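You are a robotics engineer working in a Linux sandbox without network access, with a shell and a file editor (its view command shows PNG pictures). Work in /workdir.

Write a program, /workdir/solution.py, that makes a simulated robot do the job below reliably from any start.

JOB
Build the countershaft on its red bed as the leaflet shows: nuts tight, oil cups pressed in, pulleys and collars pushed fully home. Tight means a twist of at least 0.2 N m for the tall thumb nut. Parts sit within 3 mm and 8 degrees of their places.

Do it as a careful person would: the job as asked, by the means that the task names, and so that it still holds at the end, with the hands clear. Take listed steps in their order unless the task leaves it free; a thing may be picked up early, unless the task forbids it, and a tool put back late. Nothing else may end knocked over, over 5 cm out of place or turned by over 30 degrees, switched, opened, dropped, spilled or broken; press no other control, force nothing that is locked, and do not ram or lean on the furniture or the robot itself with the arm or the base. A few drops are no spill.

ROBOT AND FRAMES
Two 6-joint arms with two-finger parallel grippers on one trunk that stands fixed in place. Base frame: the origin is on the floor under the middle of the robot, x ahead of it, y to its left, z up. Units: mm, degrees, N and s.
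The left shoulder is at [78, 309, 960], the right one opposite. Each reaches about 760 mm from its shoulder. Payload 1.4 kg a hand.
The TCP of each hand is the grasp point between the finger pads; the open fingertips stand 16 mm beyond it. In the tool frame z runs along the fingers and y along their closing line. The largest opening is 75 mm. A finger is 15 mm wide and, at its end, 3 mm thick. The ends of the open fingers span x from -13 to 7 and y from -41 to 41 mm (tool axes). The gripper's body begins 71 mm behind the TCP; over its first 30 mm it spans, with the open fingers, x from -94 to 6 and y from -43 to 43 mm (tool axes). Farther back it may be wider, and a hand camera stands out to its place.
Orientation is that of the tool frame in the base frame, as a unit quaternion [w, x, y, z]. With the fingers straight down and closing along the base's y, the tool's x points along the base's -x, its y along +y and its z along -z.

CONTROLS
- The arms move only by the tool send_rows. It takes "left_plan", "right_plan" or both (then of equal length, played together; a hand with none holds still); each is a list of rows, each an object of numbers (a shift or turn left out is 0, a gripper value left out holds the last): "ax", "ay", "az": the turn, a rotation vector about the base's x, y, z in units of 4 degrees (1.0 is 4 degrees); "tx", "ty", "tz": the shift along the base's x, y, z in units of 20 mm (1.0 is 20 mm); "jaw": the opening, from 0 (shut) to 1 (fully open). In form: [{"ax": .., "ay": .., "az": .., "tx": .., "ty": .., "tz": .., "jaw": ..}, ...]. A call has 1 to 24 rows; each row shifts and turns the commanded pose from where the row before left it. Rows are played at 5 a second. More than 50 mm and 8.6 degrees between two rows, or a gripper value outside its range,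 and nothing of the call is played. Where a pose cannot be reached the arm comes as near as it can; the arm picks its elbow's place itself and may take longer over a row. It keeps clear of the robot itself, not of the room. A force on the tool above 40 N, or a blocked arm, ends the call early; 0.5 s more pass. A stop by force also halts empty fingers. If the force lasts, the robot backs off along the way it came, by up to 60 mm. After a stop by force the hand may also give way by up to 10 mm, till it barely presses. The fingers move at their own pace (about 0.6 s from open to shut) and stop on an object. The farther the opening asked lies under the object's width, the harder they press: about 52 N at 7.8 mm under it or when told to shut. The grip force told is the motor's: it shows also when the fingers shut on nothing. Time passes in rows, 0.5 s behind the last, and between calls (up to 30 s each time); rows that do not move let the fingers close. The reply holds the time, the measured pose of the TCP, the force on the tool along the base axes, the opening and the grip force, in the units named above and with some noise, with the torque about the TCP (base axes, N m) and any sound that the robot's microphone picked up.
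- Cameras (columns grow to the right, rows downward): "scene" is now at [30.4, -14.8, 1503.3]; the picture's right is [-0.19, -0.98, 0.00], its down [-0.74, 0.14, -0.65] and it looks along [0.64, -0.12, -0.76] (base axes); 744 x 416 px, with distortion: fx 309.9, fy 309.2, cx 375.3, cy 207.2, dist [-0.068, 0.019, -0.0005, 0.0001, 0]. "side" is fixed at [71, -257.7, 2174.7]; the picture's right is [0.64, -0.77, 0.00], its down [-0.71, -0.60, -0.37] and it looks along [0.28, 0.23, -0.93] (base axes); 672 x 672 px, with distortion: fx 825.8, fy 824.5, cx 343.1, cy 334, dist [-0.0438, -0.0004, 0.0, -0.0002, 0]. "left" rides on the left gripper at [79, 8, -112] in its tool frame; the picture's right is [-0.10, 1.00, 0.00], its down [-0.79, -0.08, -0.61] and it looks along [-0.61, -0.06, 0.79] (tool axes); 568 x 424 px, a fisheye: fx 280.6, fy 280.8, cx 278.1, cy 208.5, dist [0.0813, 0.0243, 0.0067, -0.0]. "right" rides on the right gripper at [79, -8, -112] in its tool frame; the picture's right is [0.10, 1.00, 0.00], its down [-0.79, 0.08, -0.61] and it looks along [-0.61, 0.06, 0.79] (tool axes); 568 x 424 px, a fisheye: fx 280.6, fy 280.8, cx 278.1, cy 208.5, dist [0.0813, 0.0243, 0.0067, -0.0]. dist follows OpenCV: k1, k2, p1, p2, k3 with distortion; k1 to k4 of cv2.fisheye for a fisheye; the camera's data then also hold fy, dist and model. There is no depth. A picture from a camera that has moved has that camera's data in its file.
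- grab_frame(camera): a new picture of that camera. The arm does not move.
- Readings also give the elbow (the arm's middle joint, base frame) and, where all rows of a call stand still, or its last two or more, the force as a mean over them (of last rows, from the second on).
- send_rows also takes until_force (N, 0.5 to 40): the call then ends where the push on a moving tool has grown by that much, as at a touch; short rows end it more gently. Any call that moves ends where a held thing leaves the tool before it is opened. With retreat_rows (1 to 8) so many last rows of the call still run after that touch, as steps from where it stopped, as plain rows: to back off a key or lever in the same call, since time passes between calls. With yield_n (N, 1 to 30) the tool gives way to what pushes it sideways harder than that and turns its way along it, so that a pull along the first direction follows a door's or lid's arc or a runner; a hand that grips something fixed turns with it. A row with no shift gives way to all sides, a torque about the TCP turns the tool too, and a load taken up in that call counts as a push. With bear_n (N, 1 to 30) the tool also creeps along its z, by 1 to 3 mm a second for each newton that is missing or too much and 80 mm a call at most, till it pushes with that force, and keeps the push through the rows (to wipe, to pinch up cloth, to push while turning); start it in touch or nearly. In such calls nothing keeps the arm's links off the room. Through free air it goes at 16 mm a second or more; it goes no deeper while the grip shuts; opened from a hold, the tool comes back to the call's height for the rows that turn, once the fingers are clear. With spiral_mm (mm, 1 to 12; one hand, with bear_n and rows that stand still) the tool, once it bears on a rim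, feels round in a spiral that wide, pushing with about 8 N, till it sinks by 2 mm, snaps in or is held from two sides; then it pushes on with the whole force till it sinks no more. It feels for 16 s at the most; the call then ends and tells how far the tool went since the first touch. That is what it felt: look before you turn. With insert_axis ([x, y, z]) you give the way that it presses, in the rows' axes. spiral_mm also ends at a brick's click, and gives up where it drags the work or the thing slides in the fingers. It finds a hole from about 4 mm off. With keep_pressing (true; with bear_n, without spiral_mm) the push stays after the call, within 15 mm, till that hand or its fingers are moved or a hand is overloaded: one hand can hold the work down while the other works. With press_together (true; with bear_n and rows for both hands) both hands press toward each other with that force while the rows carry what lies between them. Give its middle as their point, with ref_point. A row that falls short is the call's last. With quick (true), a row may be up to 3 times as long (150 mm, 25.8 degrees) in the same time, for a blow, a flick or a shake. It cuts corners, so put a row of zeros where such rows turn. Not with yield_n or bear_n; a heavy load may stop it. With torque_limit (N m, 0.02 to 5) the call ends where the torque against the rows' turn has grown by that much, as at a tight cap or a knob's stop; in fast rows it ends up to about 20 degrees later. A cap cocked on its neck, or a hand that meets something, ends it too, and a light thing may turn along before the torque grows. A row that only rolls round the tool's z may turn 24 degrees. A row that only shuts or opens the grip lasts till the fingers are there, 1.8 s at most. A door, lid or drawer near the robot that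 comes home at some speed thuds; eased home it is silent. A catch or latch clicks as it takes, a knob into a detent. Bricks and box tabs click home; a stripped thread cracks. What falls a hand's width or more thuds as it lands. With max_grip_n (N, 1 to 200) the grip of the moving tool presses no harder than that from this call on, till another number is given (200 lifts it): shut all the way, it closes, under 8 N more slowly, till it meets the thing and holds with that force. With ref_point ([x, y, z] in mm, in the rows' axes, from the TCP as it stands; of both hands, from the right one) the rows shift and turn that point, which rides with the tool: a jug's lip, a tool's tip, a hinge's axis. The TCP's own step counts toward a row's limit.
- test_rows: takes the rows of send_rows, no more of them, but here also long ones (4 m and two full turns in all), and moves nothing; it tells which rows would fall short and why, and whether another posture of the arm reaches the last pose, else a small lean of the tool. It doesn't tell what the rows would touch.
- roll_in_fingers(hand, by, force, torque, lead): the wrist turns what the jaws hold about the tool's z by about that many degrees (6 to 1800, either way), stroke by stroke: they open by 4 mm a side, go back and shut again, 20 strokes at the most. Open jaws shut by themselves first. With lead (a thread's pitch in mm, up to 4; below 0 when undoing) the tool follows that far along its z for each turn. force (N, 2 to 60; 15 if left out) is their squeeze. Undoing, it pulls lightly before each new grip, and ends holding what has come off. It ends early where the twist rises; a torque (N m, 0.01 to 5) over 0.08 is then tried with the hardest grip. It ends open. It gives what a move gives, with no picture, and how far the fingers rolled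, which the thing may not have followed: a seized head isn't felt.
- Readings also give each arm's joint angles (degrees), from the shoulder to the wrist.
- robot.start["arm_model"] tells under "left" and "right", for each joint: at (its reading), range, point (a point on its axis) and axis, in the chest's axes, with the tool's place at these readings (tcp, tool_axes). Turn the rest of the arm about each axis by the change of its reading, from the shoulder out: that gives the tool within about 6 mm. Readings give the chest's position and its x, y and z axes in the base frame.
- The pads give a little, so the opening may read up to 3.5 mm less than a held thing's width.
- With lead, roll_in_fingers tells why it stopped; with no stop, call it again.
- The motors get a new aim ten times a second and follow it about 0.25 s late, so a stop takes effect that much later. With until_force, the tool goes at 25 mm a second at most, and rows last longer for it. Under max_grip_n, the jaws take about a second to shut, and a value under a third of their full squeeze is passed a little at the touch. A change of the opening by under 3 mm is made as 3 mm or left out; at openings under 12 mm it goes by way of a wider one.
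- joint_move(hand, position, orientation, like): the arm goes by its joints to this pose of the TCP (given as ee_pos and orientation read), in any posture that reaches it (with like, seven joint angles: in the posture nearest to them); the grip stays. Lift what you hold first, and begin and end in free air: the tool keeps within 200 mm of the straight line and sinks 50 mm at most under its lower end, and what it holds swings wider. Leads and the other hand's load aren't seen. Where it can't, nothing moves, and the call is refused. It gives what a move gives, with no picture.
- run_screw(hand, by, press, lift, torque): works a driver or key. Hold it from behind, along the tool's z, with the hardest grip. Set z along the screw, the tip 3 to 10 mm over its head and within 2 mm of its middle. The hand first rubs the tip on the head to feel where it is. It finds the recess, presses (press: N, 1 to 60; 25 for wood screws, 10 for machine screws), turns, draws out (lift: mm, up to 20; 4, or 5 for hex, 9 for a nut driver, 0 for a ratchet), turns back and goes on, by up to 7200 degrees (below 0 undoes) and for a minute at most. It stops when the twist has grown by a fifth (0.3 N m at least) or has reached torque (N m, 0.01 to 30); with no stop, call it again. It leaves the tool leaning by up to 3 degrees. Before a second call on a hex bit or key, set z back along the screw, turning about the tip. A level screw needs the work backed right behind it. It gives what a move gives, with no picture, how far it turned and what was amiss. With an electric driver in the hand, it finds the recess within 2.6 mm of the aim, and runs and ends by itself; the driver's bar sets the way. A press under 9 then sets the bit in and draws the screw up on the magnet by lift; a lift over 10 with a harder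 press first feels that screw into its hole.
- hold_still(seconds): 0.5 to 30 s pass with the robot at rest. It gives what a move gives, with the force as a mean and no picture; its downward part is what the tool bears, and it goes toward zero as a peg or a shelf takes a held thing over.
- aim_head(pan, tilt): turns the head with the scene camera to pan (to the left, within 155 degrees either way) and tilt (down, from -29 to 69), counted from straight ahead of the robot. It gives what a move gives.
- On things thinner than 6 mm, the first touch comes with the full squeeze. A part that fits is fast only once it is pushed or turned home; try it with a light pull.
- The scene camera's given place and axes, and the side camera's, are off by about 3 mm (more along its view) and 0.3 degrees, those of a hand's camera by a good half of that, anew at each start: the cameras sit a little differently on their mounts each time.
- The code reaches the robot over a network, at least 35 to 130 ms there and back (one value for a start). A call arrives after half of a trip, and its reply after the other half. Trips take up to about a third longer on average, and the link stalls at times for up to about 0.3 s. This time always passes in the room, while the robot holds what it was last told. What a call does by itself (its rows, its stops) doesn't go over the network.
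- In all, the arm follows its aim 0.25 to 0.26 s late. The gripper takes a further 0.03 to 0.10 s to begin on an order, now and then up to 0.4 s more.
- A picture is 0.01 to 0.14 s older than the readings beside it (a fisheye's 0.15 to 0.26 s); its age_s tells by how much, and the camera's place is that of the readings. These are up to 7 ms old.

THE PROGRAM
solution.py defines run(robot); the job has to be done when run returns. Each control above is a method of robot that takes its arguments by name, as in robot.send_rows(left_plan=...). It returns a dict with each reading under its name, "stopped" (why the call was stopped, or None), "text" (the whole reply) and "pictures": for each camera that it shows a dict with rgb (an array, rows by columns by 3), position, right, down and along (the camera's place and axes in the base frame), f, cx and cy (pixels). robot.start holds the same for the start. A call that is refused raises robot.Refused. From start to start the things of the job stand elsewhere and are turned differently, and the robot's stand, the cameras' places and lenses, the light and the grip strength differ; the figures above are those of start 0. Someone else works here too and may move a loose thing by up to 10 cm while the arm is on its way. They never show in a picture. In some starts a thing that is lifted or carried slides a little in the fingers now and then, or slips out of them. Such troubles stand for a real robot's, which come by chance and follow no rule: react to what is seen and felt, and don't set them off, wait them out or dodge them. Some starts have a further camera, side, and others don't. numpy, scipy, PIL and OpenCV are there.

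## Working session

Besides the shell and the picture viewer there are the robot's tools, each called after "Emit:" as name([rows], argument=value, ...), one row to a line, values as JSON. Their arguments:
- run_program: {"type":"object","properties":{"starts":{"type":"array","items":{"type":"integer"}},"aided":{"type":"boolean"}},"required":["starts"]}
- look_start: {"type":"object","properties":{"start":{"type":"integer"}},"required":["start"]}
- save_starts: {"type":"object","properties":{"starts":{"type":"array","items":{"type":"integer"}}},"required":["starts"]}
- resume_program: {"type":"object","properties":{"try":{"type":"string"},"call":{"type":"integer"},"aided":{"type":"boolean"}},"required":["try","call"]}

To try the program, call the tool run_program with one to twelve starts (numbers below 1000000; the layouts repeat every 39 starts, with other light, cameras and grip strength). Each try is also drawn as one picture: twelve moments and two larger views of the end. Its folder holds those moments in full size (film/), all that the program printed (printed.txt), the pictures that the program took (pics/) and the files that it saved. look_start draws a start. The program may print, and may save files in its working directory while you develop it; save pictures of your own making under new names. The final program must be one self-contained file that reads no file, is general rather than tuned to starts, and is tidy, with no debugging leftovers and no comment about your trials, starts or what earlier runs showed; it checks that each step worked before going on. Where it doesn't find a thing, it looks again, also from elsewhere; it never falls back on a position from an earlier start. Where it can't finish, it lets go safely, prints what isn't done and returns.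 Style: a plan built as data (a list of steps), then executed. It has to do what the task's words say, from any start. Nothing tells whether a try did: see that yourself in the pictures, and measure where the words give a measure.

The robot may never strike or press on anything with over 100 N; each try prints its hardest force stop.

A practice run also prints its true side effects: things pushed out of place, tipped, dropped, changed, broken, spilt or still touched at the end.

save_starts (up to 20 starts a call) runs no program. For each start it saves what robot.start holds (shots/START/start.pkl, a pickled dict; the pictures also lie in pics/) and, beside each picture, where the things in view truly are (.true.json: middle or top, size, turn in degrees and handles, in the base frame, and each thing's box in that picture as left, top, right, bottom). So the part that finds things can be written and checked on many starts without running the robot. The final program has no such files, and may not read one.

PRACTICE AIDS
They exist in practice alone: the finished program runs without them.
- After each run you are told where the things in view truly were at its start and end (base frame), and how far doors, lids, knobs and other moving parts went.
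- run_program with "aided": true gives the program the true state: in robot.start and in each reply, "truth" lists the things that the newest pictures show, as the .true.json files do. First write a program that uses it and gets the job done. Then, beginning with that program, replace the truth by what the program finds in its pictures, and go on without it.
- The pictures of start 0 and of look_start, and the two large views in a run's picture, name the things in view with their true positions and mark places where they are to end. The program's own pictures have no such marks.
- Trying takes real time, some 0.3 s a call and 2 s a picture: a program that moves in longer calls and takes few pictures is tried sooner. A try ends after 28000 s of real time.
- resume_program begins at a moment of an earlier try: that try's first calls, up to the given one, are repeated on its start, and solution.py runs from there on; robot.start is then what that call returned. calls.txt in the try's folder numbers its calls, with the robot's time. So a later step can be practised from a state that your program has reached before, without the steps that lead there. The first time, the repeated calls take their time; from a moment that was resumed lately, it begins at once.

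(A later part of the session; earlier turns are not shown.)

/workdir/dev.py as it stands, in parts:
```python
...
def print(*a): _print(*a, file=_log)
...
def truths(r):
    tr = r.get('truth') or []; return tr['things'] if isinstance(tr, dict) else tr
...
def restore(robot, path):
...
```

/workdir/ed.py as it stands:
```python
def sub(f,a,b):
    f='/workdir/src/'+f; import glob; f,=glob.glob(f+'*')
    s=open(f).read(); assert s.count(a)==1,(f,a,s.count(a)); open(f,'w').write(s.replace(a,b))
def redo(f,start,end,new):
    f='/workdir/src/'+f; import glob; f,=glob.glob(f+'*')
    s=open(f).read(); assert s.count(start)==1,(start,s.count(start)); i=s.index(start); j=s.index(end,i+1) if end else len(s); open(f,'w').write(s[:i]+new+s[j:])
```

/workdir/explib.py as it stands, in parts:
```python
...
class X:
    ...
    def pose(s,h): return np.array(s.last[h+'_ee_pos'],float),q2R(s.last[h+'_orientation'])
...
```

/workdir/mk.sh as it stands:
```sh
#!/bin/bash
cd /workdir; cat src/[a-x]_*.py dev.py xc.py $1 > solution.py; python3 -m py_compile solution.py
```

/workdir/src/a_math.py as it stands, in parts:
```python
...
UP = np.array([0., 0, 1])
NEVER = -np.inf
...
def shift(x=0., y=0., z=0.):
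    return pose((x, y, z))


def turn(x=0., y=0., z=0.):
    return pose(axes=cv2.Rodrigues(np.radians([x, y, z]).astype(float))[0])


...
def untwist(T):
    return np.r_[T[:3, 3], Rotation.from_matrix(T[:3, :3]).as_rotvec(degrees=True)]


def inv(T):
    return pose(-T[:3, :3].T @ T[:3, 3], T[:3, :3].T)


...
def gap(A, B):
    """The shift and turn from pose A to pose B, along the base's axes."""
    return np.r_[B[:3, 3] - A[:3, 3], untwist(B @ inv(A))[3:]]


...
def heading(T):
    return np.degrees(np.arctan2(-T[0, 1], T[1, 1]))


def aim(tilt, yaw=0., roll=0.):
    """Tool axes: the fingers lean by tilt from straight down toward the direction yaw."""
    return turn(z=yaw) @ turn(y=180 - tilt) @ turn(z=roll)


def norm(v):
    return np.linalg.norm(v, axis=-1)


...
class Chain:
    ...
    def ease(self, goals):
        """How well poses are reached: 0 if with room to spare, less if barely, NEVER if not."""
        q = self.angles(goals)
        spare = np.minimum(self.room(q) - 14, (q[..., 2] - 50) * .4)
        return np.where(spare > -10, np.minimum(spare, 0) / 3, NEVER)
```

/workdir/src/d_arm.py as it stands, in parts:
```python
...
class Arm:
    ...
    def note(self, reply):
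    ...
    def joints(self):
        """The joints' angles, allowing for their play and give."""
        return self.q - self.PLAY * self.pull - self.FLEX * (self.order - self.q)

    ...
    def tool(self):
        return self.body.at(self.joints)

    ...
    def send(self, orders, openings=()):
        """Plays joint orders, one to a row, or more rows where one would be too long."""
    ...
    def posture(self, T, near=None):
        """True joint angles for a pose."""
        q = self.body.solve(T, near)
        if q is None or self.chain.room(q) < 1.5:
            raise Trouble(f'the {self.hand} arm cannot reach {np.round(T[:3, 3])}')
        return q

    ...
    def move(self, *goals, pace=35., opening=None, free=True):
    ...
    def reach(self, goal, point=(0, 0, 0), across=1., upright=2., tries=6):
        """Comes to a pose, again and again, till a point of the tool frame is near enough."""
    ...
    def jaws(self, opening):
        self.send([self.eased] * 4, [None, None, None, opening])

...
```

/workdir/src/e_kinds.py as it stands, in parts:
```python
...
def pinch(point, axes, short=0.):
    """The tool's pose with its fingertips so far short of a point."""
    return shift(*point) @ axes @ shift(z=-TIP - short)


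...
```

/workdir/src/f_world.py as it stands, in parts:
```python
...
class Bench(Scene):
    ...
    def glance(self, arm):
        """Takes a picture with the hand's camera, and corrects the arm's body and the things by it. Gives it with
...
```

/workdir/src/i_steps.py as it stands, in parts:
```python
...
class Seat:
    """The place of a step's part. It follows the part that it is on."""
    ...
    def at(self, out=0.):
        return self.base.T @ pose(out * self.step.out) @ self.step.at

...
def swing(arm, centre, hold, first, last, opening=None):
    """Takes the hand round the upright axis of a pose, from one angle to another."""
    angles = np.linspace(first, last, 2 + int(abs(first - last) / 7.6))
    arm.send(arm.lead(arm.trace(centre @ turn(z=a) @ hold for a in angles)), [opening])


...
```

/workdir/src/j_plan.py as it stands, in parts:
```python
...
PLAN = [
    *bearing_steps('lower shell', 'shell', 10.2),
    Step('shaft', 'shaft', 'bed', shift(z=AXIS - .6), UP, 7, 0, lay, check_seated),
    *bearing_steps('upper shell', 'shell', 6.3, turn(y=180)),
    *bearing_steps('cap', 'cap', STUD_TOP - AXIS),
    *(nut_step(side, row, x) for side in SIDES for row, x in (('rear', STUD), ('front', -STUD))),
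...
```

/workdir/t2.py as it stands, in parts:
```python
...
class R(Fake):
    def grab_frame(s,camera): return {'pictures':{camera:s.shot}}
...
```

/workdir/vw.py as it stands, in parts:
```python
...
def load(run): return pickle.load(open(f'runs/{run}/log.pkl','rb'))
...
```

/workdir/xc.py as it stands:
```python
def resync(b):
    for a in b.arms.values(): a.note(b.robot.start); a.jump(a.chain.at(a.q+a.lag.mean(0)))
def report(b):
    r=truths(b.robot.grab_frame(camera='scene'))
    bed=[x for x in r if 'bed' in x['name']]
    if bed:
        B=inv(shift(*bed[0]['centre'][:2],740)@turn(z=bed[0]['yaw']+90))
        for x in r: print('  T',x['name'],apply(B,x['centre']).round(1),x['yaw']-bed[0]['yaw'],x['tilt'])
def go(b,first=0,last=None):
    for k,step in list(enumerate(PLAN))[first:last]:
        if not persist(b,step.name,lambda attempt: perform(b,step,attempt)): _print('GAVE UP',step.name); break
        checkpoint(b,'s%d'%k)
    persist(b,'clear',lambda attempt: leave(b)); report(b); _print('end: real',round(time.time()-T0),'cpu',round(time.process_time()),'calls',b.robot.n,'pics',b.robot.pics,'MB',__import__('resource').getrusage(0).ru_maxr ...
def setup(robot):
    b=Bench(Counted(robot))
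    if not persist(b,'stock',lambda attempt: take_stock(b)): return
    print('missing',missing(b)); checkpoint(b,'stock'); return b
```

```bash
cd /workdir; sed 's/ \+/ /g; s/\[(.countershaft bed.*//' runs/039_start1/log.txt | cut -c1-220; python3 - <<'E'
import cv2,numpy as np
ims=[]
for n in 'a0 s-39 s-84 r-69 r-54 r-39 r-24 r-9 r6'.split():
    im=cv2.imread(f'/workdir/runs/039_start1/{n}_right.png')[::-1,::-1].copy(); cv2.putText(im,n,(10,30),0,1,(0,255,255),2); ims.append(im)
cv2.imwrite('/workdir/v/m.jpg',np.vstack([np.hstack(ims[i:i+3]) for i in (0,3,6)]))
E
```

```text
(np.float64(110.0), array([[ -0.06, -0.98, 0.16, 625.77],
 [ -0.34, 0.17, 0.93, -33.95],
 [ -0.94, 0. , -0.34, 843.84],
 [ 0. , 0. , 0. , 1. ]]), np.float64(70.0), np.float64(80.0))
a0 rel [ 1.37 -3.59 4.78 -0.61 -0.46 5.54] lag [ 0.2 0.95 -0.15 0.09 0.48 0.28] [-0.03, -0.05, -0.04] [-3.1, 2.0, 0.4] 36.2 
 look 74 c308 l m0.64 d [-2.3 0.8 -1.5 0.1 0.4 1.8] p -1.0
s-16 rel [ 0.49 0.15 3.25 -0.04 -0.55 -14.74] lag [-0.32 -0.69 0.36 0.13 -0.71 -0.2 ] [-0.04, -0.18, 0.03] [1.1, -1.3, 1.2] 23.2 
 look 75 c312 l m0.70 d [ 0.7 1.3 1. 0.1 -0.4 -0.4] p -1.0
s-39 rel [ 0.45 -0.17 3.15 -0.01 -0.48 -39.42] lag [-0.39 -0.7 0.37 -0.73 -0.53 -0.56] [0.0, 0.08, 0.07] [-1.6, -0.4, 0.8] 23.2 
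 look 76 c316 l m0.72 d [ 0.4 0.4 0.7 -0. -0.2 0. ] p -1.0
s-61 rel [ 0.44 -0.22 3.15 -0.05 -0.52 -61.3 ] lag [-0.35 1.27 -1.3 0.69 -0.67 -0.67] [0.11, 0.13, 0.06] [-4.0, 1.7, 1.3] 23.2 
 look 77 c320 l m0.69 d [ 0.4 0.5 0.1 -0.1 0. 0. ] p -1.0
s-84 rel [ 0.36 -0.11 3.1 0.06 -0.13 -83.87] lag [-0.34 1.25 -1.01 0.24 -0.62 -0.55] [0.06, 0.13, 0.03] [-2.6, -0.2, -1.1] 23.2 
 look 78 c324 l m0.72 d [-0. -0.5 -1.3 0.2 -0. -0.6] p 1.0
r-69 rel [ 4.25 2. -2.39 0.49 -0.47 -69.03] lag [ 0.5 -1.03 0.14 0.19 0.1 0.27] [-0.02, -0.01, -0.05] [2.7, 0.0, -0.5] 36.2 
 look 79 c328 l m0.71 d [-1. -0.4 0.9 -0.2 0. -0.3] p 1.0
r-54 rel [ 0.08 -0.1 -0.01 -0.04 -0.41 -54.05] lag [ 0.21 -1.04 0.18 0.01 0.21 0.34] [0.0, -0.01, -0.02] [2.1, 0.4, -0.7] 36.2 
 look 80 c332 l m0.70 d [ 0.5 -0.5 -0.8 0.2 0.1 -0.2] p 1.0
r-39 rel [ 0.07 -1.18 -2.37 0.08 -0.1 -39.24] lag [ 0.22 -1.07 0.17 -0.09 0.57 0.26] [0.01, 0.02, -0.03] [2.2, -0.7, -1.1] 36.2 
 look 81 c336 l m0.67 d [ 0.6 0.6 2.3 -0.4 -0.4 -0.1] p 1.0
r-24 rel [ 3.34 -2.35 9.54 -0.68 -1.47 -24.33] lag [ 0.18 1.3 -0.86 1.01 0.38 0.69] [-0.05, -0.01, -0.08] [-2.1, 1.3, 0.6] 36.2 
 look 82 c340 l m0.70 d [-0.9 -0.9 -1.6 0.1 0.1 -0.1] p 0.8
r-9 rel [-0.16 -2.3 1.69 -0.06 -0.59 -9.02] lag [ 0.14 0.98 -0.79 0.68 0.19 0.41] [-0.02, -0.01, -0.06] [-1.8, 1.5, 0.5] 36.2 
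 look 83 c344 l m0.73 d [ 0.9 1.3 -2.2 -0. 0. 0. ] p 1.0
r6 rel [ 3.5 -2.36 6.57 -0.71 -0.76 5.98] lag [ 0.17 1.2 -0.15 0.3 0.38 0.47] [-0.01, 0.04, -0.04] [-3.5, 2.7, 1.0] 36.2 
```

View /workdir/v/m.jpg

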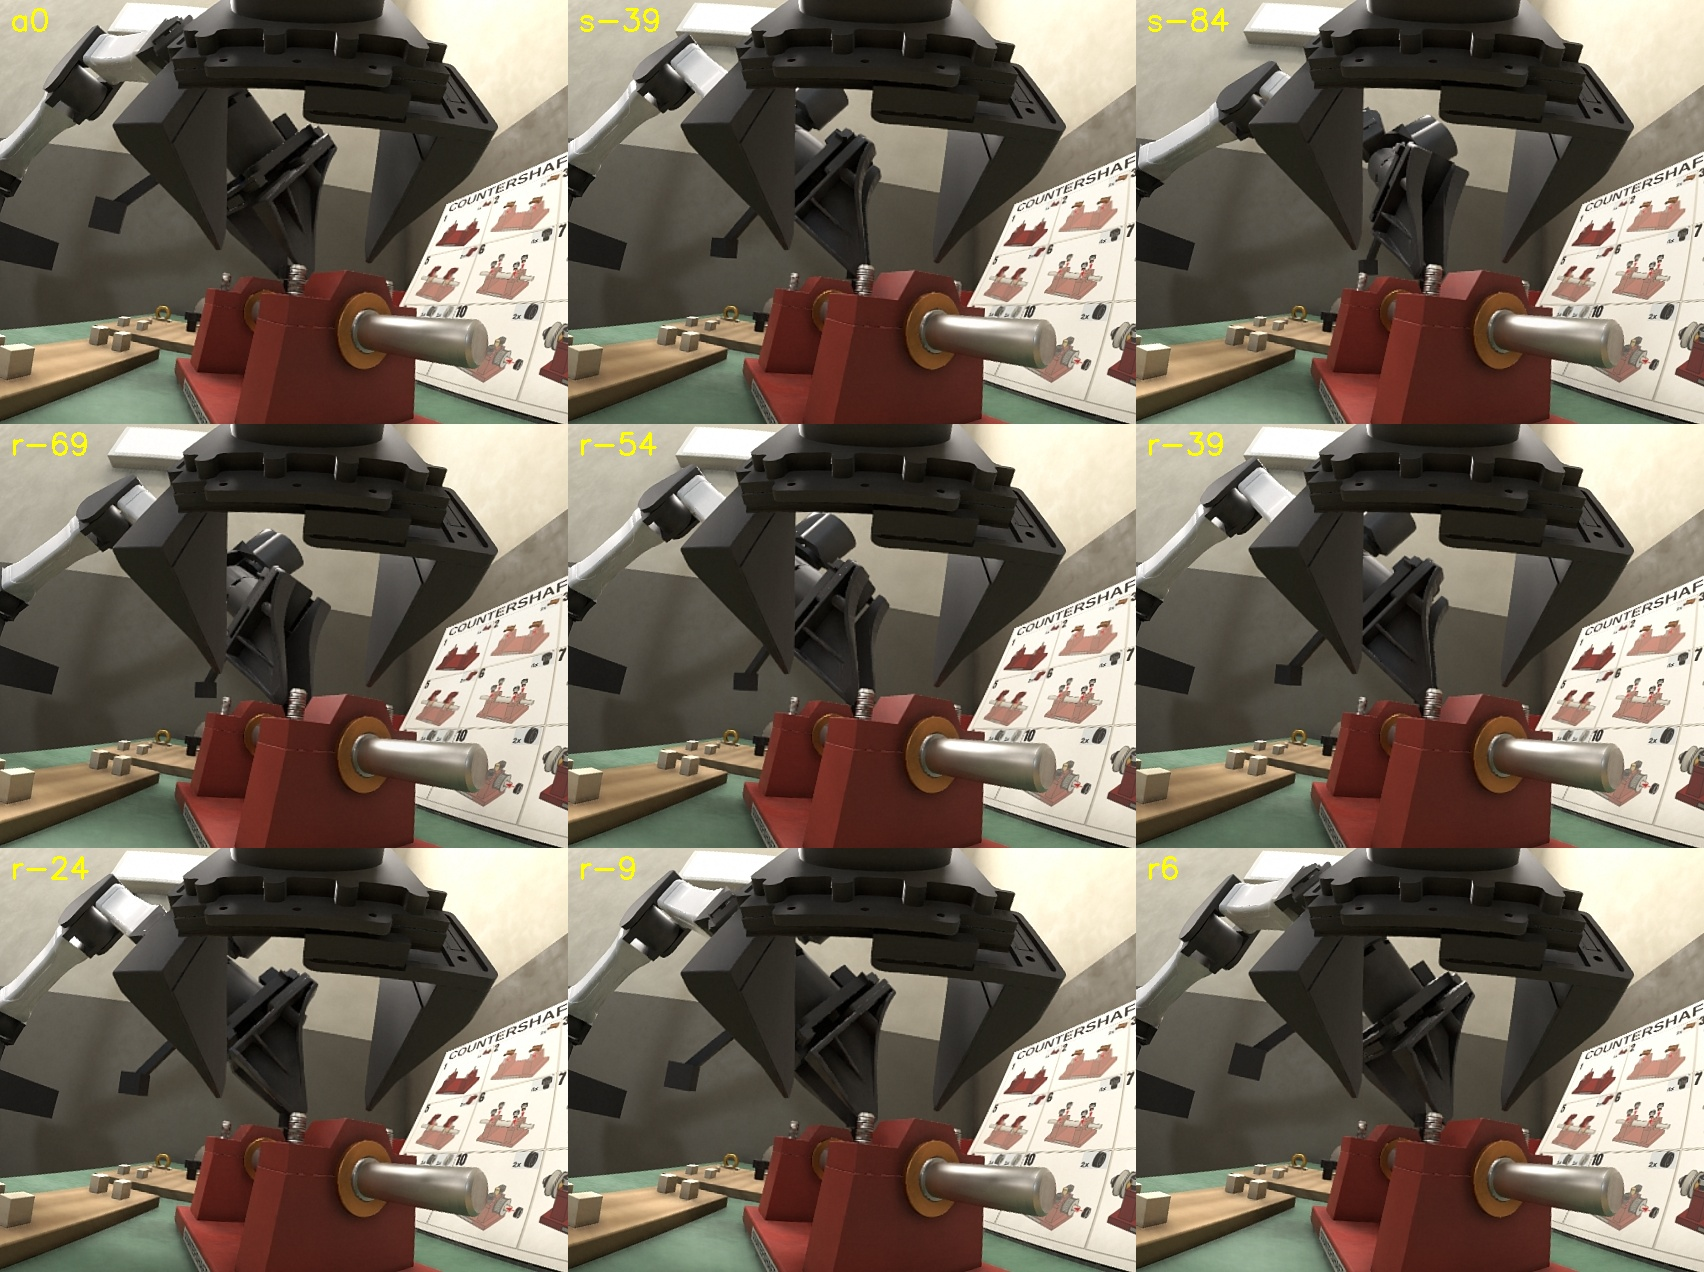

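```bash
cd /workdir; cat > x20.py <<'E'
def run(robot):
    b=restore(robot,'/workdir/runs/037_start1/t302.ck')
    d=pickle.load(open('/workdir/runs/037_start1/l72.pkl','rb'))
    arm,other=b.arms['left'],b.arms['right']
    for a in (arm,other): a.note(b.robot.start)
    arm.order=d['order']; arm.sent=arm.chain.at(arm.order)
    seat=Seat(b,PLAN[7]); hold=pinch((3,0,19.5),aim(53)); out=.27
    point=seat.at(18)[:3,3]
    def say(name): print(name,'rel',untwist(inv(seat.at())@arm.tool@inv(hold)),'lag',arm.order-arm.q,arm.reply['left_torque'],arm.reply['left_force'],arm.opening)
    def shot(name):
        for h in ('left','right'):
            r=b.robot.grab_frame(camera=h); cv2.imwrite(f'{name}_{h}.png',r['pictures'][h]['rgb'][...,::-1])
    for k in range(3):
        for a,c in itertools.pairwise(np.linspace(6,-84,5)):
            swing(arm,seat.at(out),hold,a,c,0); say('s%d'%c)
        swing(arm,seat.at(out),hold,-84,6,36); say('back')
        if abs(arm.reply['left_torque'][2])>.6: break
    for k,(t,a,dist) in enumerate(((45,70,240),(45,100,230),(40,120,230),(35,50,260))):
        T=shift(*point)@aim(t,a)@shift(.45*dist-79,0,112-.95*dist-10)
        print(k,other.body.ease(T))
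        if other.body.ease(T)>NEVER:
            other.move(T,opening=75,free=False); shot('v%d'%k)
E
./mk.sh x20.py
```

```text
(no output)
```

Emit:
resume_program(try="037_start1", call=296, aided=true)

```text
start 1: the program ran to its end; ended at 557 s after 15 calls; force stops 0; side effects: none; picture: runs/040_start1/film.png
truly, at the start (base frame, mm): countershaft bed middle [637.0, 26.0, 786.0], turned -69.0 degrees; bearing shell middle [465.0, 212.0, 765.0], turned -90.0 degrees; bearing shell middle [530.0, 212.0, 761.0], turned -90.0 degrees; bearing cap middle [615.0, 212.0, 765.0], turned -90.0 degrees; bearing shell middle [465.0, -152.0, 765.0], turned -90.0 degrees; bearing shell middle [530.0, -152.0, 761.0], turned -90.0 degrees; bearing cap middle [615.0, -152.0, 765.0], turned -90.0 degrees; stepped countershaft middle [488.0, 32.0, 774.0], turned -97.0 degrees; brass spacer ring middle [465.0, 348.0, 765.0], turned -90.0 degrees; vee pulley middle [551.0, 348.0, 781.0], turned -90.0 degrees; black stop collar middle [636.0, 348.0, 767.0], turned -90.0 degrees; flanged belt pulley middle [499.0, -288.0, 779.0], turned -90.0 degrees; black stop collar middle [600.0, -288.0, 767.0], turned -90.0 degrees; tall thumb nut middle [465.0, 280.0, 766.0], turned -90.0 degrees; tall thumb nut middle [530.0, 280.0, 766.0], turned -90.0 degrees; oil cup middle [615.0, 280.0, 769.0], turned -90.0 degrees
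truly, at the end (base frame, mm): countershaft bed middle [637.0, 26.0, 786.0], turned -69.0 degrees; bearing shell middle [618.0, 77.0, 797.0], turned -69.0 degrees; bearing shell middle [616.0, 76.0, 814.0], turned -69.0 degrees; bearing cap middle [617.0, 76.0, 819.0], turned -69.0 degrees; bearing shell middle [658.0, -25.0, 797.0], turned -69.0 degrees; bearing shell middle [656.0, -26.0, 814.0], turned -69.0 degrees; bearing cap middle [657.0, -25.0, 819.0], turned -69.0 degrees; stepped countershaft middle [637.0, 26.0, 805.0], turned -69.0 degrees; brass spacer ring middle [465.0, 348.0, 765.0], turned -90.0 degrees; vee pulley middle [551.0, 348.0, 781.0], turned -90.0 degrees; black stop collar middle [635.0, 348.0, 767.0], turned -90.0 degrees; flanged belt pulley middle [499.0, -288.0, 779.0], turned -90.0 degrees; black stop collar middle [600.0, -288.0, 767.0], turned -90.0 degrees; tall thumb nut middle [645.0, 88.0, 832.0], turned -112.0 degrees; tall thumb nut middle [530.0, 280.0, 766.0], turned -90.0 degrees; oil cup middle [615.0, 280.0, 769.0], turned -90.0 degrees
```

```bash
cd /workdir; sed 's/ \+/ /g' runs/040_start1/log.txt | cut -c1-220; ls runs/040_start1
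```

```text
s-16 rel [ 2.15 -1.89 5.3 -0.24 -0.97 -16.4 ] lag [-0.36 -0.63 0.36 0.04 -0.8 -0.28] [0.03, 0.19, 0.04] [3.4, -0.8, 1.6] 23.2
s-39 rel [ 1.58 -2.57 4.51 -0.06 -0.9 -38.92] lag [-0.44 -0.73 0.47 -0.1 -0.77 -0.39] [0.03, -0.14, 0.03] [-2.5, 0.4, 3.6] 23.2
s-61 rel [ 0.97 -2.69 5.25 -0.01 -1.17 -61.98] lag [-0.35 1.29 -1.15 1.1 -0.21 -0.14] [-0.09, -0.09, 0.04] [-1.4, 0.6, -0.7] 23.2
s-84 rel [ 1.1 -2.78 4.94 0.19 -0.9 -84.3 ] lag [-0.39 1.07 -0.55 0.45 -0.36 -0.27] [0.1, 0.03, 0.03] [-3.0, -0.3, -0.5] 23.2
back rel [ 3.43 -4.51 8.43 -1.11 -0.83 5.86] lag [0.25 0.98 0.14 0.54 0.6 0.39] [-0.05, 0.04, -0.03] [0.0, 0.8, -0.2] 36.2
s-16 rel [ 3.6 -2.53 7.84 -0.34 -1.21 -16.4 ] lag [-0.32 -0.62 0.74 -0.08 -0.81 -0.21] [-0.03, -0.09, 0.0] [1.4, -1.5, 0.4] 23.2
s-39 rel [ 2.8 -3.36 7.72 -0.37 -1.12 -38.73] lag [-0.39 -0.6 0.75 -0.22 -0.77 -0.62] [0.1, -0.06, 0.07] [-0.7, -0.6, 2.5] 23.2
s-61 rel [ 1.81 -4.36 7.68 -0.45 -0.77 -60.19] lag [-0.63 1.28 -0.58 0.78 -1.42 -1.79] [0.02, -0.01, 0.28] [-3.3, -1.2, 0.3] 23.0
s-84 rel [ 1.17 -5.73 7.97 -0.2 -0.34 -82.8 ] lag [-0.72 1.11 -0.03 0.55 -1.26 -2.18] [0.03, 0.18, 0.3] [-3.1, -0.5, -0.7] 23.5
back rel [ 1.59 -2.91 6.93 -0.67 -0.61 5.78] lag [ 0.2 1.33 -0.72 0.65 0.56 0.49] [-0.04, -0.02, -0.05] [-3.5, 3.0, -0.3] 36.5
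s-16 rel [ 0.87 -2.11 3.67 -0.71 -0.7 -15.08] lag [-0.55 -0.9 0.72 -0.59 -1.53 -1.7 ] [-0.02, 0.01, 0.29] [0.2, -1.3, 1.2] 23.2
s-39 rel [ 2.2 -2.64 4.39 -0.74 -0.85 -36.9 ] lag [-0.63 -0.8 0.47 0.08 -2.04 -2.11] [0.07, 0.06, 0.34] [-0.7, -0.5, 2.7] 23.5
s-61 rel [ 1.45 -2.51 4.3 -0.27 -0.52 -60. ] lag [-0.58 1.21 -1.02 1.03 -1.6 -1.77] [0.16, -0.13, 0.46] [-4.4, -0.1, 0.7] 23.2
s-84 rel [ 0.82 -2.77 4.68 0.07 0.26 -82.61] lag [-0.62 1.09 -0.33 0.27 -1.52 -1.98] [0.14, 0.08, 0.32] [-3.6, -0.8, 0.7] 23.5
back rel [ 3.49 -4.42 7.49 -1.04 -0.86 5.89] lag [0.23 0.88 0.13 0.63 0.54 0.4 ] [0.02, 0.03, -0.02] [2.8, -1.2, 0.4] 36.5
0 -inf
1 -inf
2 -inf
3 -inf
calls.txt
film
film.png
log.txt
pics
printed.txt
solution.py
```

```bash
cd /workdir; for s in 0 5 7 11 18 30; do echo start $s; awk '/sweep/{printf "\n%s %s %s %s: ", $2,$3,$4,$5} /twist/{gsub(/[\],]/,""); printf "%s ", $4; f=$5} END{print " F",f}' runs/037_start$s/log.txt; done
cat > x20.py <<'E'
def run(robot):
    b=restore(robot,'/workdir/runs/037_start1/t302.ck')
    d=pickle.load(open('/workdir/runs/037_start1/l72.pkl','rb'))
    arm,other=b.arms['left'],b.arms['right']
    for a in (arm,other): a.note(b.robot.start)
    arm.order=d['order']; arm.sent=arm.chain.at(arm.order)
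    seat=Seat(b,PLAN[7]); hold=pinch((3,0,24),aim(53)); out=.27
    def say(name):
        tr=truths(b.robot.grab_frame(camera='left'))
        print(name,'rel',untwist(inv(seat.at())@arm.tool@inv(hold)),'lag',(arm.order-arm.q)[3:],arm.reply['left_torque'],arm.opening,[(x['centre'][2],x['yaw']) for x in tr if 'nut' in x['name'] and x['centre'][2]>800])
    def place():
        arm.move(shift(z=10)@seat.at(out)@turn(z=6)@hold,pace=12,free=False); b.glance(arm)
        arm.move(seat.at(out)@turn(z=6)@hold,pace=6,free=False); b.glance(arm); arm.reach(seat.at(out)@turn(z=6)@hold,upright=1); arm.jaws(0); say('grip')
    def back(a):
        arm.jaws(36); swing(arm,seat.at(10),hold,a,6,36)
    place(); swing(arm,seat.at(out),hold,6,-84,0); say('s'); back(-84)
    place()
    for a,c in itertools.pairwise([6,-30,-39,-45,-50,-54,-57,-60,-63,-66,-70,-75]):
        swing(arm,seat.at(out),hold,a,c,0); say('s%d'%c)
    for k in range(3): arm.note(b.robot.hold_still(seconds=1.)); say('still')
    back(-75)
    raw=b.robot.r.send_rows
    for lim in (.2,.3,.45,.7):
        place()
        b.robot.r.send_rows=lambda **kw: raw(**kw,torque_limit=lim)
        try: swing(arm,seat.at(out),hold,6,-30,0)
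        except Trouble as t: print('STOP',t)
        b.robot.r.send_rows=raw
        say('lim %.2f'%lim); back(heading(inv(seat.at())@arm.tool@inv(hold)))
E
./mk.sh x20.py
```

```text
start 0

left 53.0 30.0 -72.0: 0.04 0.06 0.04 0.03 0.03 0.03 0.04 0.05 0.03 0.16 0.25 0.34 0.28 
left 38.0 36.0 -84.0: 0.02 0.06 0.04 0.05 0.09 0.33 0.53 0.44 0.41 
right 56.0 84.0 -30.0: 0.03 0.07 -0.01 0.03 0.03 0.06 0.04 -0.01 0.04 0.35 0.19 0.39 0.16 
right 32.0 90.0 -30.0: 0.05 0.04 0.04 0.03 0.01 0.01 0.06 0.03 0.03 0.02 0.06 0.03 0.03 0.15 0.31 0.29 0.4 0.45  F 51.4
start 5

left 56.0 42.0 -24.0: 0.05 0.07 0.07 0.05 0.05 0.06 0.18 0.25 0.52 0.19 
left 53.0 60.0 -42.0: 0.03 0.03 0.02 0.05 0.02 0.02 0.05 0.07 0.06 0.16 0.32 0.47 0.33 
right 50.0 96.0 12.0: 0.01 0.05 0.03 0.04 0.01 0.05 0.04 0.09 0.03 0.27 0.35 0.27 0.23 
right 50.0 114.0 6.0: 0.04 0.01 -0.01 0.02 0.03 0.01 0.0 0.03 0.22 0.33 0.29 0.39  F 54.1
start 7

left 62.0 42.0 -42.0: 0.05 0.04 0.02 0.02 0.05 0.05 0.03 0.03 0.06 0.18 0.24 0.22 0.21 
left 53.0 54.0 -54.0: 0.06 0.01 0.03 0.04 0.06 0.04 0.07 0.04 0.18 0.17 0.17 0.23 
right 53.0 90.0 -6.0: 0.0 0.04 0.01 0.07 0.1 0.3 0.24 0.3 0.27 
right 53.0 108.0 -12.0: -0.02 0.06 0.07 0.05 0.03 0.07 0.03 0.06 0.29 0.14 0.24 0.27 0.25  F 54.8
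start 11

left 50.0 36.0 -72.0: 0.05 0.03 0.05 0.03 0.03 0.08 0.05 0.04 0.32 0.19 0.35 0.38 
left 32.0 36.0 -84.0: 0.07 0.02 0.08 0.01 0.0 0.03 0.05 0.01 0.22 0.23 0.23 0.34 
right 53.0 66.0 -12.0: 0.01 0.08 0.02 0.05 0.06 0.16 0.24 0.26 0.2 
right 59.0 90.0 -30.0: 0.07 0.07 0.1 0.03 0.06 0.07 0.03 0.06 0.07 0.22 0.21 0.25 0.17  F 50.3
start 18

left 59.0 48.0 -18.0: 0.06 0.04 0.04 0.03 0.09 0.03 0.3 0.22 0.14 0.25 0.2 
left 53.0 60.0 -36.0: 0.02 0.05 0.05 0.04 0.15 0.3 0.23 0.23 0.38 
right 53.0 102.0 18.0: 0.01 0.02 0.04 0.04 0.03 0.04 0.03 0.01 0.02 0.02 0.0 -0.03 0.02 0.3 0.31 0.29 0.3  F 50.5
start 30

left 50.0 36.0 -84.0: 0.05 0.09 0.06 0.03 0.03 0.06 0.06 0.07 0.12 0.4 0.23 0.21 0.23 
left 23.0 33.0 -87.0: 0.04 0.03 0.04 0.1 0.3 0.4 0.4 0.2 
right 56.0 60.0 -18.0: 0.03 0.03 0.0 0.07 0.07 0.32 0.29 0.24 0.31 
right 56.0 78.0 -36.0: 0.01 0.03 0.05 0.04 0.02 0.03 0.07 0.04 0.27 0.35 0.31 0.4  F 58.8
```

Emit:
resume_program(try="037_start1", call=296, aided=true)

```text
start 1: the program ran to its end; ended at 636 s after 110 calls; force stops 0; side effects: none; picture: runs/041_start1/film.png
truly, at the start (base frame, mm): countershaft bed middle [637.0, 26.0, 786.0], turned -69.0 degrees; bearing shell middle [465.0, 212.0, 765.0], turned -90.0 degrees; bearing shell middle [530.0, 212.0, 761.0], turned -90.0 degrees; bearing cap middle [615.0, 212.0, 765.0], turned -90.0 degrees; bearing shell middle [465.0, -152.0, 765.0], turned -90.0 degrees; bearing shell middle [530.0, -152.0, 761.0], turned -90.0 degrees; bearing cap middle [615.0, -152.0, 765.0], turned -90.0 degrees; stepped countershaft middle [488.0, 32.0, 774.0], turned -97.0 degrees; brass spacer ring middle [465.0, 348.0, 765.0], turned -90.0 degrees; vee pulley middle [551.0, 348.0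, 781.0], turned -90.0 degrees; black stop collar middle [636.0, 348.0, 767.0], turned -90.0 degrees; flanged belt pulley middle [499.0, -288.0, 779.0], turned -90.0 degrees; black stop collar middle [600.0, -288.0, 767.0], turned -90.0 degrees; tall thumb nut middle [465.0, 280.0, 766.0], turned -90.0 degrees; tall thumb nut middle [530.0, 280.0, 766.0], turned -90.0 degrees; oil cup middle [615.0, 280.0, 769.0], turned -90.0 degrees
truly, at the end (base frame, mm): countershaft bed middle [637.0, 26.0, 786.0], turned -69.0 degrees; bearing shell middle [618.0, 77.0, 797.0], turned -69.0 degrees; bearing shell middle [616.0, 76.0, 814.0], turned -69.0 degrees; bearing cap middle [617.0, 76.0, 819.0], turned -69.0 degrees; bearing shell middle [658.0, -25.0, 797.0], turned -69.0 degrees; bearing shell middle [656.0, -26.0, 814.0], turned -69.0 degrees; bearing cap middle [657.0, -25.0, 819.0], turned -69.0 degrees; stepped countershaft middle [637.0, 26.0, 805.0], turned -69.0 degrees; brass spacer ring middle [465.0, 348.0, 765.0], turned -90.0 degrees; vee pulley middle [551.0, 348.0, 781.0], turned -90.0 degrees; black stop collar middle [635.0, 348.0, 767.0], turned -90.0 degrees; flanged belt pulley middle [499.0, -288.0, 779.0], turned -90.0 degrees; black stop collar middle [600.0, -288.0, 767.0], turned -90.0 degrees; tall thumb nut middle [645.0, 88.0, 832.0], turned -110.0 degrees; tall thumb nut middle [530.0, 280.0, 766.0], turned -90.0 degrees; oil cup middle [615.0, 280.0, 769.0], turned -90.0 degrees
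```

```bash
cd /workdir; grep -v look runs/041_start1/log.txt | sed 's/ \+/ /g' | cut -c1-260
```

```text
grip rel [ 0.65 -0.23 4.23 0.42 -0.28 5.9 ] lag [-1.56 -0.67 -0.09] [-0.01, -0.05, 0.05] 23.2 [(833.0, 44.0)]
s rel [ -1.32 -3.05 2.52 -0.15 -0.39 -84.02] lag [ 0.96 -0.43 -0.82] [-0.07, 0.23, 0.05] 23.2 [(833.0, -46.0)]
grip rel [ 2.75 -4.69 13.82 -1.27 -0.62 6.05] lag [-0.69 -0.17 0.01] [0.0, -0.01, -0.02] 0.0 [(833.0, -46.0)]
s-30 rel [ 6.04 -5.18 10.76 -0.79 -2.17 -29.91] lag [ 1.04 -0.72 -0.31] [0.0, 0.02, 0.03] 0.0 [(833.0, -46.0)]
s-39 rel [ 7.09 -5.93 10.89 -0.61 -2.19 -39.16] lag [ 0.66 -0.44 -0.2 ] [0.01, 0.02, 0.04] 0.0 [(833.0, -46.0)]
s-45 rel [ 6.86 -5.77 10.67 -0.46 -2.26 -44.78] lag [ 1.66 -0.78 -0.47] [0.02, -0.01, 0.02] 0.0 [(833.0, -46.0)]
s-50 rel [ 7.14 -3.69 10.55 -0.6 -1.83 -50.04] lag [ 1.06 -0.15 -0.4 ] [0.01, 0.01, 0.02] 0.0 [(833.0, -46.0)]
s-54 rel [ 4.26 -5.27 10.58 -0.22 -1.89 -54.32] lag [ 1.11 -0.36 -0.25] [-0.01, -0.02, -0.02] 0.0 [(833.0, -46.0)]
s-57 rel [ 5.32 -5.09 10.32 -0.34 -1.79 -57.06] lag [ 0.96 -0.38 -0.49] [0.0, -0.06, 0.07] 0.0 [(833.0, -46.0)]
s-60 rel [ 5.51 -4.9 10.84 -0.21 -2.09 -60. ] lag [ 1.42 -0.49 -0.47] [0.02, 0.01, 0.03] 0.0 [(833.0, -46.0)]
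s-63 rel [ 4.88 -4.84 10.63 -0.12 -1.92 -62.82] lag [ 1.28 -0.67 -0.64] [-0.03, -0.02, -0.03] 0.0 [(833.0, -46.0)]
s-66 rel [ 5.31 -5.26 10.76 -0.41 -2.19 -66.12] lag [ 1.67 -0.17 -0.6 ] [-0.05, 0.03, 0.0] 0.0 [(833.0, -46.0)]
s-70 rel [ 5.17 -4.34 10.58 -0.41 -2.2 -69.99] lag [ 1.93 -0.15 -0.72] [-0.02, -0.03, 0.02] 0.0 [(833.0, -46.0)]
s-75 rel [ 3.98 -5.24 10.91 -0.26 -2.1 -75.15] lag [ 1.65 -0.15 -0.69] [-0.04, 0.0, 0.07] 0.0 [(833.0, -46.0)]
still rel [ 4.16 -5.19 11.14 -0.28 -2.13 -75.12] lag [ 1.67 -0.15 -0.71] [-0.03, 0.01, -0.01] 0.0 [(833.0, -46.0)]
still rel [ 4.16 -5.19 11.14 -0.28 -2.13 -75.12] lag [ 1.67 -0.15 -0.71] [-0.03, -0.01, 0.02] 0.0 [(833.0, -46.0)]
still rel [ 4.16 -5.19 11.14 -0.28 -2.13 -75.12] lag [ 1.67 -0.15 -0.71] [-0.01, -0.01, 0.03] 0.0 [(833.0, -46.0)]
grip rel [ 0.56 0.61 0.85 -0.1 -0.2 6.24] lag [-0.45 0.21 0.18] [0.03, 0.04, 0.0] 23.2 [(833.0, -46.0)]
lim 0.20 rel [ 0.56 -0.38 0.2 0.17 -0.26 -29.9 ] lag [-0.47 -0.7 -0.35] [-0.01, -0.04, 0.08] 23.2 [(833.0, -83.0)]
grip rel [ 1.53 -0.29 6.27 0.02 -0.58 6.19] lag [-0.92 -0.03 -0.33] [-0.04, -0.02, -0.06] 23.2 [(833.0, -83.0)]
lim 0.30 rel [ 3.95 -3.33 5.03 -1.33 -1.12 -28.44] lag [ 0.44 -1.27 -1.89] [0.03, 0.02, 0.37] 23.2 [(832.0, -107.0)]
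 fit False 0.36 [-1.5 1.5 -1.2 -0. 0.4 -0. ]
grip rel [-1.8 0.6 0.96 0.61 0.1 5.71] lag [-0.86 0.24 -0.21] [-0.11, -0.07, 0.02] 23.5 [(832.0, -107.0)]
lim 0.45 rel [ 2.97 -1.3 -0.46 -0.73 -0.7 -28.34] lag [ 0.36 -1.54 -1.72] [0.01, -0.05, 0.27] 23.2 [(832.0, -109.0)]
grip rel [ 2.17 0.74 -0.5 -0.12 -0.3 6.11] lag [-0.08 -0.43 0.3 ] [0.15, 0.09, 0.12] 23.5 [(832.0, -109.0)]
lim 0.70 rel [ 1.69 -1.77 -0.59 -0.67 -0.45 -28.19] lag [-0.13 -1.71 -1.94] [0.01, 0.07, 0.27] 23.2 [(832.0, -110.0)]
```

```bash
cd /workdir; cat runs/037_start*/log.txt | grep "^  take" | awk '{n++; if(/False/){f++; print}} END{print n,f}' | sed 's/ \+/ /g'; python3 - <<'E'
import re,glob,collections
c=collections.defaultdict(list)
for f in glob.glob('/workdir/runs/037_start*/log.txt'):
    last=0
    for l in open(f):
        m=re.match(r'  look \d+ c(\d+)',l)
        if m: last=int(m[1])
        m=re.match(r'  take (.*) (True|False).* c (\d+)',l)
        if m: c[m[1]].append(int(m[3])-last)
for k,v in c.items(): print(k,sorted(v))
E
```

```text
 take cap False [-0.4 0.2 1.4 -0.1 0.1 0.2] c 250
 take shell False [-0.2 -0.7 -0.1 -0.1 0.2 -0.1] c 121
 take shaft False [-2.4 0.3 -0.3 -0.1 0.5 0.2] c 105
 take cap False [-0.5 1.3 -0.4 -0.2 0. -0.2] c 223
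 take shell False [-2.9 0.4 -1.8 0. 0.2 -0.1] c 44
 take shell False [-0.2 -0.3 0. -0.1 -0. -0.2] c 169
 take oil cup False [ 0.8 -1. -0.1 0.1 -0.1 -0.3] c 961
 take flanged pulley False [ 2.8 -0. 1.4 0.1 -0.8 0. ] c 1157
 take collar False [ 2.7 0.4 3.5 -0.3 -0.6 0.1] c 1208
 take flanged pulley False [ 5.7 -0.4 2.5 -0.1 -0.9 0.1] c 792
137 10
shell [0, 0, 0, 0, 1, 1, 1, 1, 1, 1, 1, 1, 2, 2, 2, 2, 2, 2, 2, 2, 2, 3, 3, 3, 3, 3, 3, 3, 3, 3, 4, 4, 5, 5, 5, 6, 10, 10, 10]
shaft [0, 1, 2, 2, 3, 4, 4, 6, 10]
cap [1, 1, 1, 1, 1, 2, 2, 2, 2, 3, 3, 3, 4, 4, 4, 4, 5, 6, 6, 8, 10, 10]
nut [0, 1, 1, 1, 1, 1, 1, 1, 2, 2, 2, 2, 2, 2, 2, 2, 2, 2, 3, 3, 3, 3, 3, 3, 3, 4, 4, 4, 7]
oil cup [1, 1, 1, 1, 2, 2, 4, 5, 6, 7, 10]
spacer [0, 1, 1, 3, 4, 6]
vee pulley [1, 1, 5, 5]
flanged pulley [1, 5, 8, 10, 10]
collar [1, 1, 2, 2, 3, 3, 4, 5, 5, 6, 8, 10]
```

```bash
cd /workdir; python3 - <<'E'
from ed import *
redo('d','    def reach(self','    def jaws(','''    def stroke(self, start, goal):
        """True joint angles at both ends of a short stroke to a pose, in which every joint moves and none turns back."""
        far, near = self.posture(start), self.posture(goal)
        return near + np.where(far < near, -1, 1) * np.maximum(np.abs(far - near), .8), near

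    def glide(self, far, near):
        """Makes such a stroke, which ends nearly the same each time. Gives how far the orders lead the joints."""
        lead = self.lead([far, near])[0] - near
        self.send([far + (near - far) * share + lead for share in (.25, .5, .7, .85, .95, 1, 1)])
        return lead

    def reach(self, goal, away, fix, across=1.2, upright=1., tries=6):
        """Glides to a pose from one side till it is near enough. After each stroke, the aim's fix is corrected."""
        for _ in range(tries):
            far, near = self.stroke(pose(fix + away) @ goal, pose(fix) @ goal)
            self.move(self.body.at(far), pace=12, free=False)
            self.glide(far, near)
            miss = gap(goal, self.tool)[:3]
            print('    glide', miss, fix)  #D
            fix -= .8 * miss.clip(-5, 5)
            if norm(miss[:2]) < across and abs(miss[2]) < upright:
                return True
        return False

''')
E
cat > x20.py <<'E'
def run(robot):
    b=restore(robot,'/workdir/runs/037_start1/t302.ck')
    d=pickle.load(open('/workdir/runs/037_start1/l72.pkl','rb'))
    arm,other=b.arms['left'],b.arms['right']
    for a in (arm,other): a.note(b.robot.start)
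    arm.order=d['order']; arm.sent=arm.chain.at(arm.order); print(arm.lag)
    seat=Seat(b,PLAN[7]); hold=pinch((3,0,24),aim(53)); out=.27; fix=np.zeros(3)
    def say(name):
        tr=truths(b.robot.grab_frame(camera='left'))
        print(name,'rel',untwist(inv(seat.at())@arm.tool@inv(hold)).round(1),'lag',(arm.order-arm.q)[3:],arm.reply['left_torque'],arm.opening,[x['yaw'] for x in tr if 'nut' in x['name'] and x['centre'][2]>800])
    def place():
        G=seat.at(out)@turn(z=6)@hold
        arm.reach(G,10*UP,fix,tries=1); b.glance(arm); arm.reach(G,10*UP,fix,2,1.5); arm.send([arm.order],[0]); say('grip')
    def back(a):
        arm.jaws(36); swing(arm,seat.at(10),hold,a,6,36)
    place(); swing(arm,seat.at(out),hold,6,-84,0); say('s'); back(-84)
    place()
    for a,c in itertools.pairwise([6,-30,-34,-38,-42,-46,-50,-54,-57,-60,-63,-66,-70,-75]):
        swing(arm,seat.at(out),hold,a,c,0); say('s%d'%c)
    for k in range(2): arm.note(b.robot.hold_still(seconds=1.)); say('still')
    back(-75)
    for fx,h,t in ((0,24,53),(8,24,53),(14,24,53),(20,25,53),(3,27,53),(10,28,53),(3,21.5,53)):
        hold=pinch((fx,0,h),aim(t)); print('HOLD',fx,h,t)
        try: place()
        except Trouble as e: print(e); continue
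        for a,c in itertools.pairwise([6,-10,-20,-30,-40,-50,-60]):
            swing(arm,seat.at(out),hold,a,c,0); print('    ',arm.reply['left_torque'],arm.opening)
        say('end'); back(-60)
E
./mk.sh x20.py
```

```text
(no output)
```

Emit:
resume_program(try="037_start1", call=296, aided=true)

```text
start 1: the program crashed; ended at 645 s after 102 calls; force stops 0; side effects: none; picture: runs/042_start1/film.png
truly, at the start (base frame, mm): countershaft bed middle [637.0, 26.0, 786.0], turned -69.0 degrees; bearing shell middle [465.0, 212.0, 765.0], turned -90.0 degrees; bearing shell middle [530.0, 212.0, 761.0], turned -90.0 degrees; bearing cap middle [615.0, 212.0, 765.0], turned -90.0 degrees; bearing shell middle [465.0, -152.0, 765.0], turned -90.0 degrees; bearing shell middle [530.0, -152.0, 761.0], turned -90.0 degrees; bearing cap middle [615.0, -152.0, 765.0], turned -90.0 degrees; stepped countershaft middle [488.0, 32.0, 774.0], turned -97.0 degrees; brass spacer ring middle [465.0, 348.0, 765.0], turned -90.0 degrees; vee pulley middle [551.0, 348.0, 781.0], turned -90.0 degrees; black stop collar middle [636.0, 348.0, 767.0], turned -90.0 degrees; flanged belt pulley middle [499.0, -288.0, 779.0], turned -90.0 degrees; black stop collar middle [600.0, -288.0, 767.0], turned -90.0 degrees; tall thumb nut middle [465.0, 280.0, 766.0], turned -90.0 degrees; tall thumb nut middle [530.0, 280.0, 766.0], turned -90.0 degrees; oil cup middle [615.0, 280.0, 769.0], turned -90.0 degrees
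truly, at the end (base frame, mm): countershaft bed middle [637.0, 26.0, 786.0], turned -69.0 degrees; bearing shell middle [618.0, 77.0, 797.0], turned -69.0 degrees; bearing shell middle [616.0, 76.0, 814.0], turned -69.0 degrees; bearing cap middle [617.0, 76.0, 819.0], turned -69.0 degrees; bearing shell middle [658.0, -25.0, 797.0], turned -69.0 degrees; bearing shell middle [656.0, -26.0, 814.0], turned -69.0 degrees; bearing cap middle [657.0, -25.0, 819.0], turned -69.0 degrees; stepped countershaft middle [637.0, 26.0, 805.0], turned -69.0 degrees; brass spacer ring middle [465.0, 348.0, 765.0], turned -90.0 degrees; vee pulley middle [551.0, 348.0, 781.0], turned -90.0 degrees; black stop collar middle [635.0, 348.0, 767.0], turned -90.0 degrees; flanged belt pulley middle [499.0, -288.0, 779.0], turned -90.0 degrees; black stop collar middle [600.0, -288.0, 767.0], turned -90.0 degrees; tall thumb nut middle [645.0, 88.0, 832.0], turned -116.0 degrees; tall thumb nut middle [530.0, 280.0, 766.0], turned -90.0 degrees; oil cup middle [615.0, 280.0, 769.0], turned -90.0 degrees
Traceback (most recent call last):
  File "solution.py", line 2031, in run
    swing(arm,seat.at(out),hold,a,c,0); print('    ',arm.reply['left_torque'],arm.opening)
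    ~~~~~^^^^^^^^^^^^^^^^^^^^^^^^^^^^^
  File "solution.py", line 1639, in swing
    arm.send(arm.lead(arm.trace(centre @ turn(z=a) @ hold for a in angles)), [opening])
    ~~~~~~~~^^^^^^^^^^^^^^^^^^^^^^^^^^^^^^^^^^^^^^^^^^^^^^^^^^^^^^^^^^^^^^^^^^^^^^^^^^^
  File "solution.py", line 789, in send
    raise Trouble(why)
<run_path>.Trouble: stopped in row 3 (left hand): the held thing left the tool; the commanded pose is now the measured one
```

```bash
cd /workdir; sed 's/ \+/ /g' runs/042_start1/log.txt | awk '/^ \[/{printf "%s", $3; next} /glide/{printf "%s", substr($0,1,index($0,"]")); next} {print}' | cut -c1-260
```

```text
[[-0.26 -0.91 -0.76 -0.69 -0.42 -0.43]
0.84 glide [ 0.13 0.16 -0.99] look 74 c305 l m0.73 d [-1.6 1.1 -0.7 0.2 0.1 0.5] p 1.0
 glide [ 0.81 -0.14 1.66] glide [ 1. -0.19 1.28]grip rel [ 1.4 0.1 1.3 -0.2 -0.5 6.3] lag [-0.37 0.27 0.26] [-0.1, 0.14, -0.08] 23.2 [44.0]
s rel [ -0.6 -2.1 1. 0.4 -0.2 -84.3] lag [-0.14 -0.57 -0.15] [-0.01, 0.21, 0.02] 23.2 [-47.0]
 glide [-0.41 0.17 1.65] look 75 c318 l m0.71 d [-0.5 -0.2 0.2 0. 0. 0.1] p 1.0
 glide [-0.79 -0.09 -4.69] glide [ 0.26 0.23 -0.5 ]grip rel [-1. -0.7 -0.8 -0.1 0.2 5.9] lag [-0.58 0.72 0.26] [-0.06, -0.03, -0.03] 23.2 [-47.0]
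s-30 rel [ -0. -0.5 -1.8 0.1 -0.2 -29.9] lag [-0.2 -0.63 -0.41] [-0.06, -0.1, 0.06] 23.2 [-83.0]
s-34 rel [ -0.1 -0.8 -1.4 -0. -0.3 -34. ] lag [ 0.16 -0.55 -0.43] [0.05, 0.19, 0.05] 23.2 [-87.0]
s-38 rel [ -0.3 -1. -1.8 0. -0.2 -37.9] lag [-0.03 -0.7 -0.52] [0.03, -0.06, 0.05] 23.2 [-91.0]
s-42 rel [ -0.4 -0.9 -2. 0. -0.1 -41.6] lag [-0.25 -0.91 -0.74] [0.02, -0.02, 0.08] 23.2 [-94.0]
s-46 rel [ -0.7 -0.9 -2.1 0.2 -0.1 -45.1] lag [ 0.78 -1.41 -1.02] [0.13, 0.12, 0.16] 23.2 [-98.0]
s-50 rel [ -0.7 -0.9 -2.1 0.2 0.3 -48.8] lag [ 0.01 -1.64 -1.24] [0.06, -0.12, 0.27] 23.2 [-101.0]
s-54 rel [ -0.8 -0.9 -2. 0.2 0.3 -52.5] lag [ 0.36 -1.9 -1.46] [0.04, 0.01, 0.33] 23.2 [-105.0]
s-57 rel [ -1.1 -0.8 -2. -0.1 0.5 -55.4] lag [ 0.31 -1.8 -1.79] [0.12, 0.12, 0.28] 23.2 [-107.0]
s-60 rel [ -1.3 -0.4 -1.7 -0. 0.7 -58.2] lag [ 0.02 -1.91 -1.89] [0.02, 0.08, 0.28] 23.2 [-107.0]
s-63 rel [ -1.4 -0.1 -1.4 0.1 0.8 -61.3] lag [-0.08 -1.87 -1.81] [-0.08, 0.06, 0.23] 23.2 [-108.0]
s-66 rel [ -1.8 0.1 -1.7 -0.2 1. -64.7] lag [-0.22 -1.37 -1.68] [0.08, 0.0, 0.22] 23.2 [-108.0]
s-70 rel [ -1.7 0.5 -1.6 -0. 0.9 -68.8] lag [-0.05 -1.39 -1.49] [0.04, -0.01, 0.17] 23.2 [-108.0]
s-75 rel [ -1.9 -0.3 -1.1 0. 1.3 -73.3] lag [-0.37 -1.81 -2. ] [0.12, 0.12, 0.33] 23.2 [-108.0]
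still rel [ -1.8 -0.1 -1.3 0.1 1.3 -73.3] lag [-0.38 -1.81 -1.93] [0.02, 0.08, 0.19] 23.2 [-108.0]
still rel [ -1.8 -0.1 -1.3 0.1 1.3 -73.4] lag [-0.38 -1.8 -1.9 ] [0.01, 0.08, 0.2] 23.2 [-108.0]
HOLD 0 24 53
 glide [-0.33 -0.57 0.99] look 76 c359 l m0.74 d [ 0.2 0.3 -0.3 0. 0. 0.1] p 1.0
 glide [ 0.43 -0.46 1.57] glide [0.26 0.54 1.81] glide [-0.75 -0.37 -2.46] glide [ 0.44 -0.29 1.38]grip rel [ 1.2 1. 0.5 0. -0.5 6.2] lag [-0.17 0.09 0.36] [0.02, 0.06, 0.02] 23.5 [-108.0]
0.5]0.4]0.36]0.36]0.26]0.31]end rel [ -0.6 -1.5 -0. -0.8 0.5 -58.5] lag [ 0.44 -1.19 -2.1 ] [-0.05, -0.07, 0.31] 23.2 [-110.0]
HOLD 8 24 53
 glide [ 0.09 0.51 -2.94] look 77 c381 l m0.74 d [ 1.3 1. -1.6 0.1 0.1 0.1] p 1.0
 glide [-0.24 0.25 1.16]grip rel [ 0.5 0.9 1.1 0.2 -0.4 6. ] lag [-0.36 0.21 0.52] [-0.07, -0.02, -0.01] 23.5 [-110.0]
0.22]0.26]0.27]0.4]0.21]0.44]end rel [ 0.3 0.1 0.1 -0.2 0.4 -57.9] lag [ 0.35 -1.93 -2.11] [0.1, -0.02, 0.44] 23.2 [-112.0]
HOLD 14 24 53
 glide [ 0.22 1. -1.13] look 78 c397 l m0.72 d [ 1.2 0.9 -1.8 0. 0.2 0.1] p 1.0
 glide [-0.64 -0.93 1.33]grip rel [ 0.6 0.8 -0.1 -0. -0.1 6.1] lag [-0.29 0.46 0.37] [0.01, 0.05, -0.03] 23.2 [-112.0]
0.26] ! send_rows ['stopped in row 3 (left hand): the held thing left the tool; the commanded pose is now the measured one']
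```

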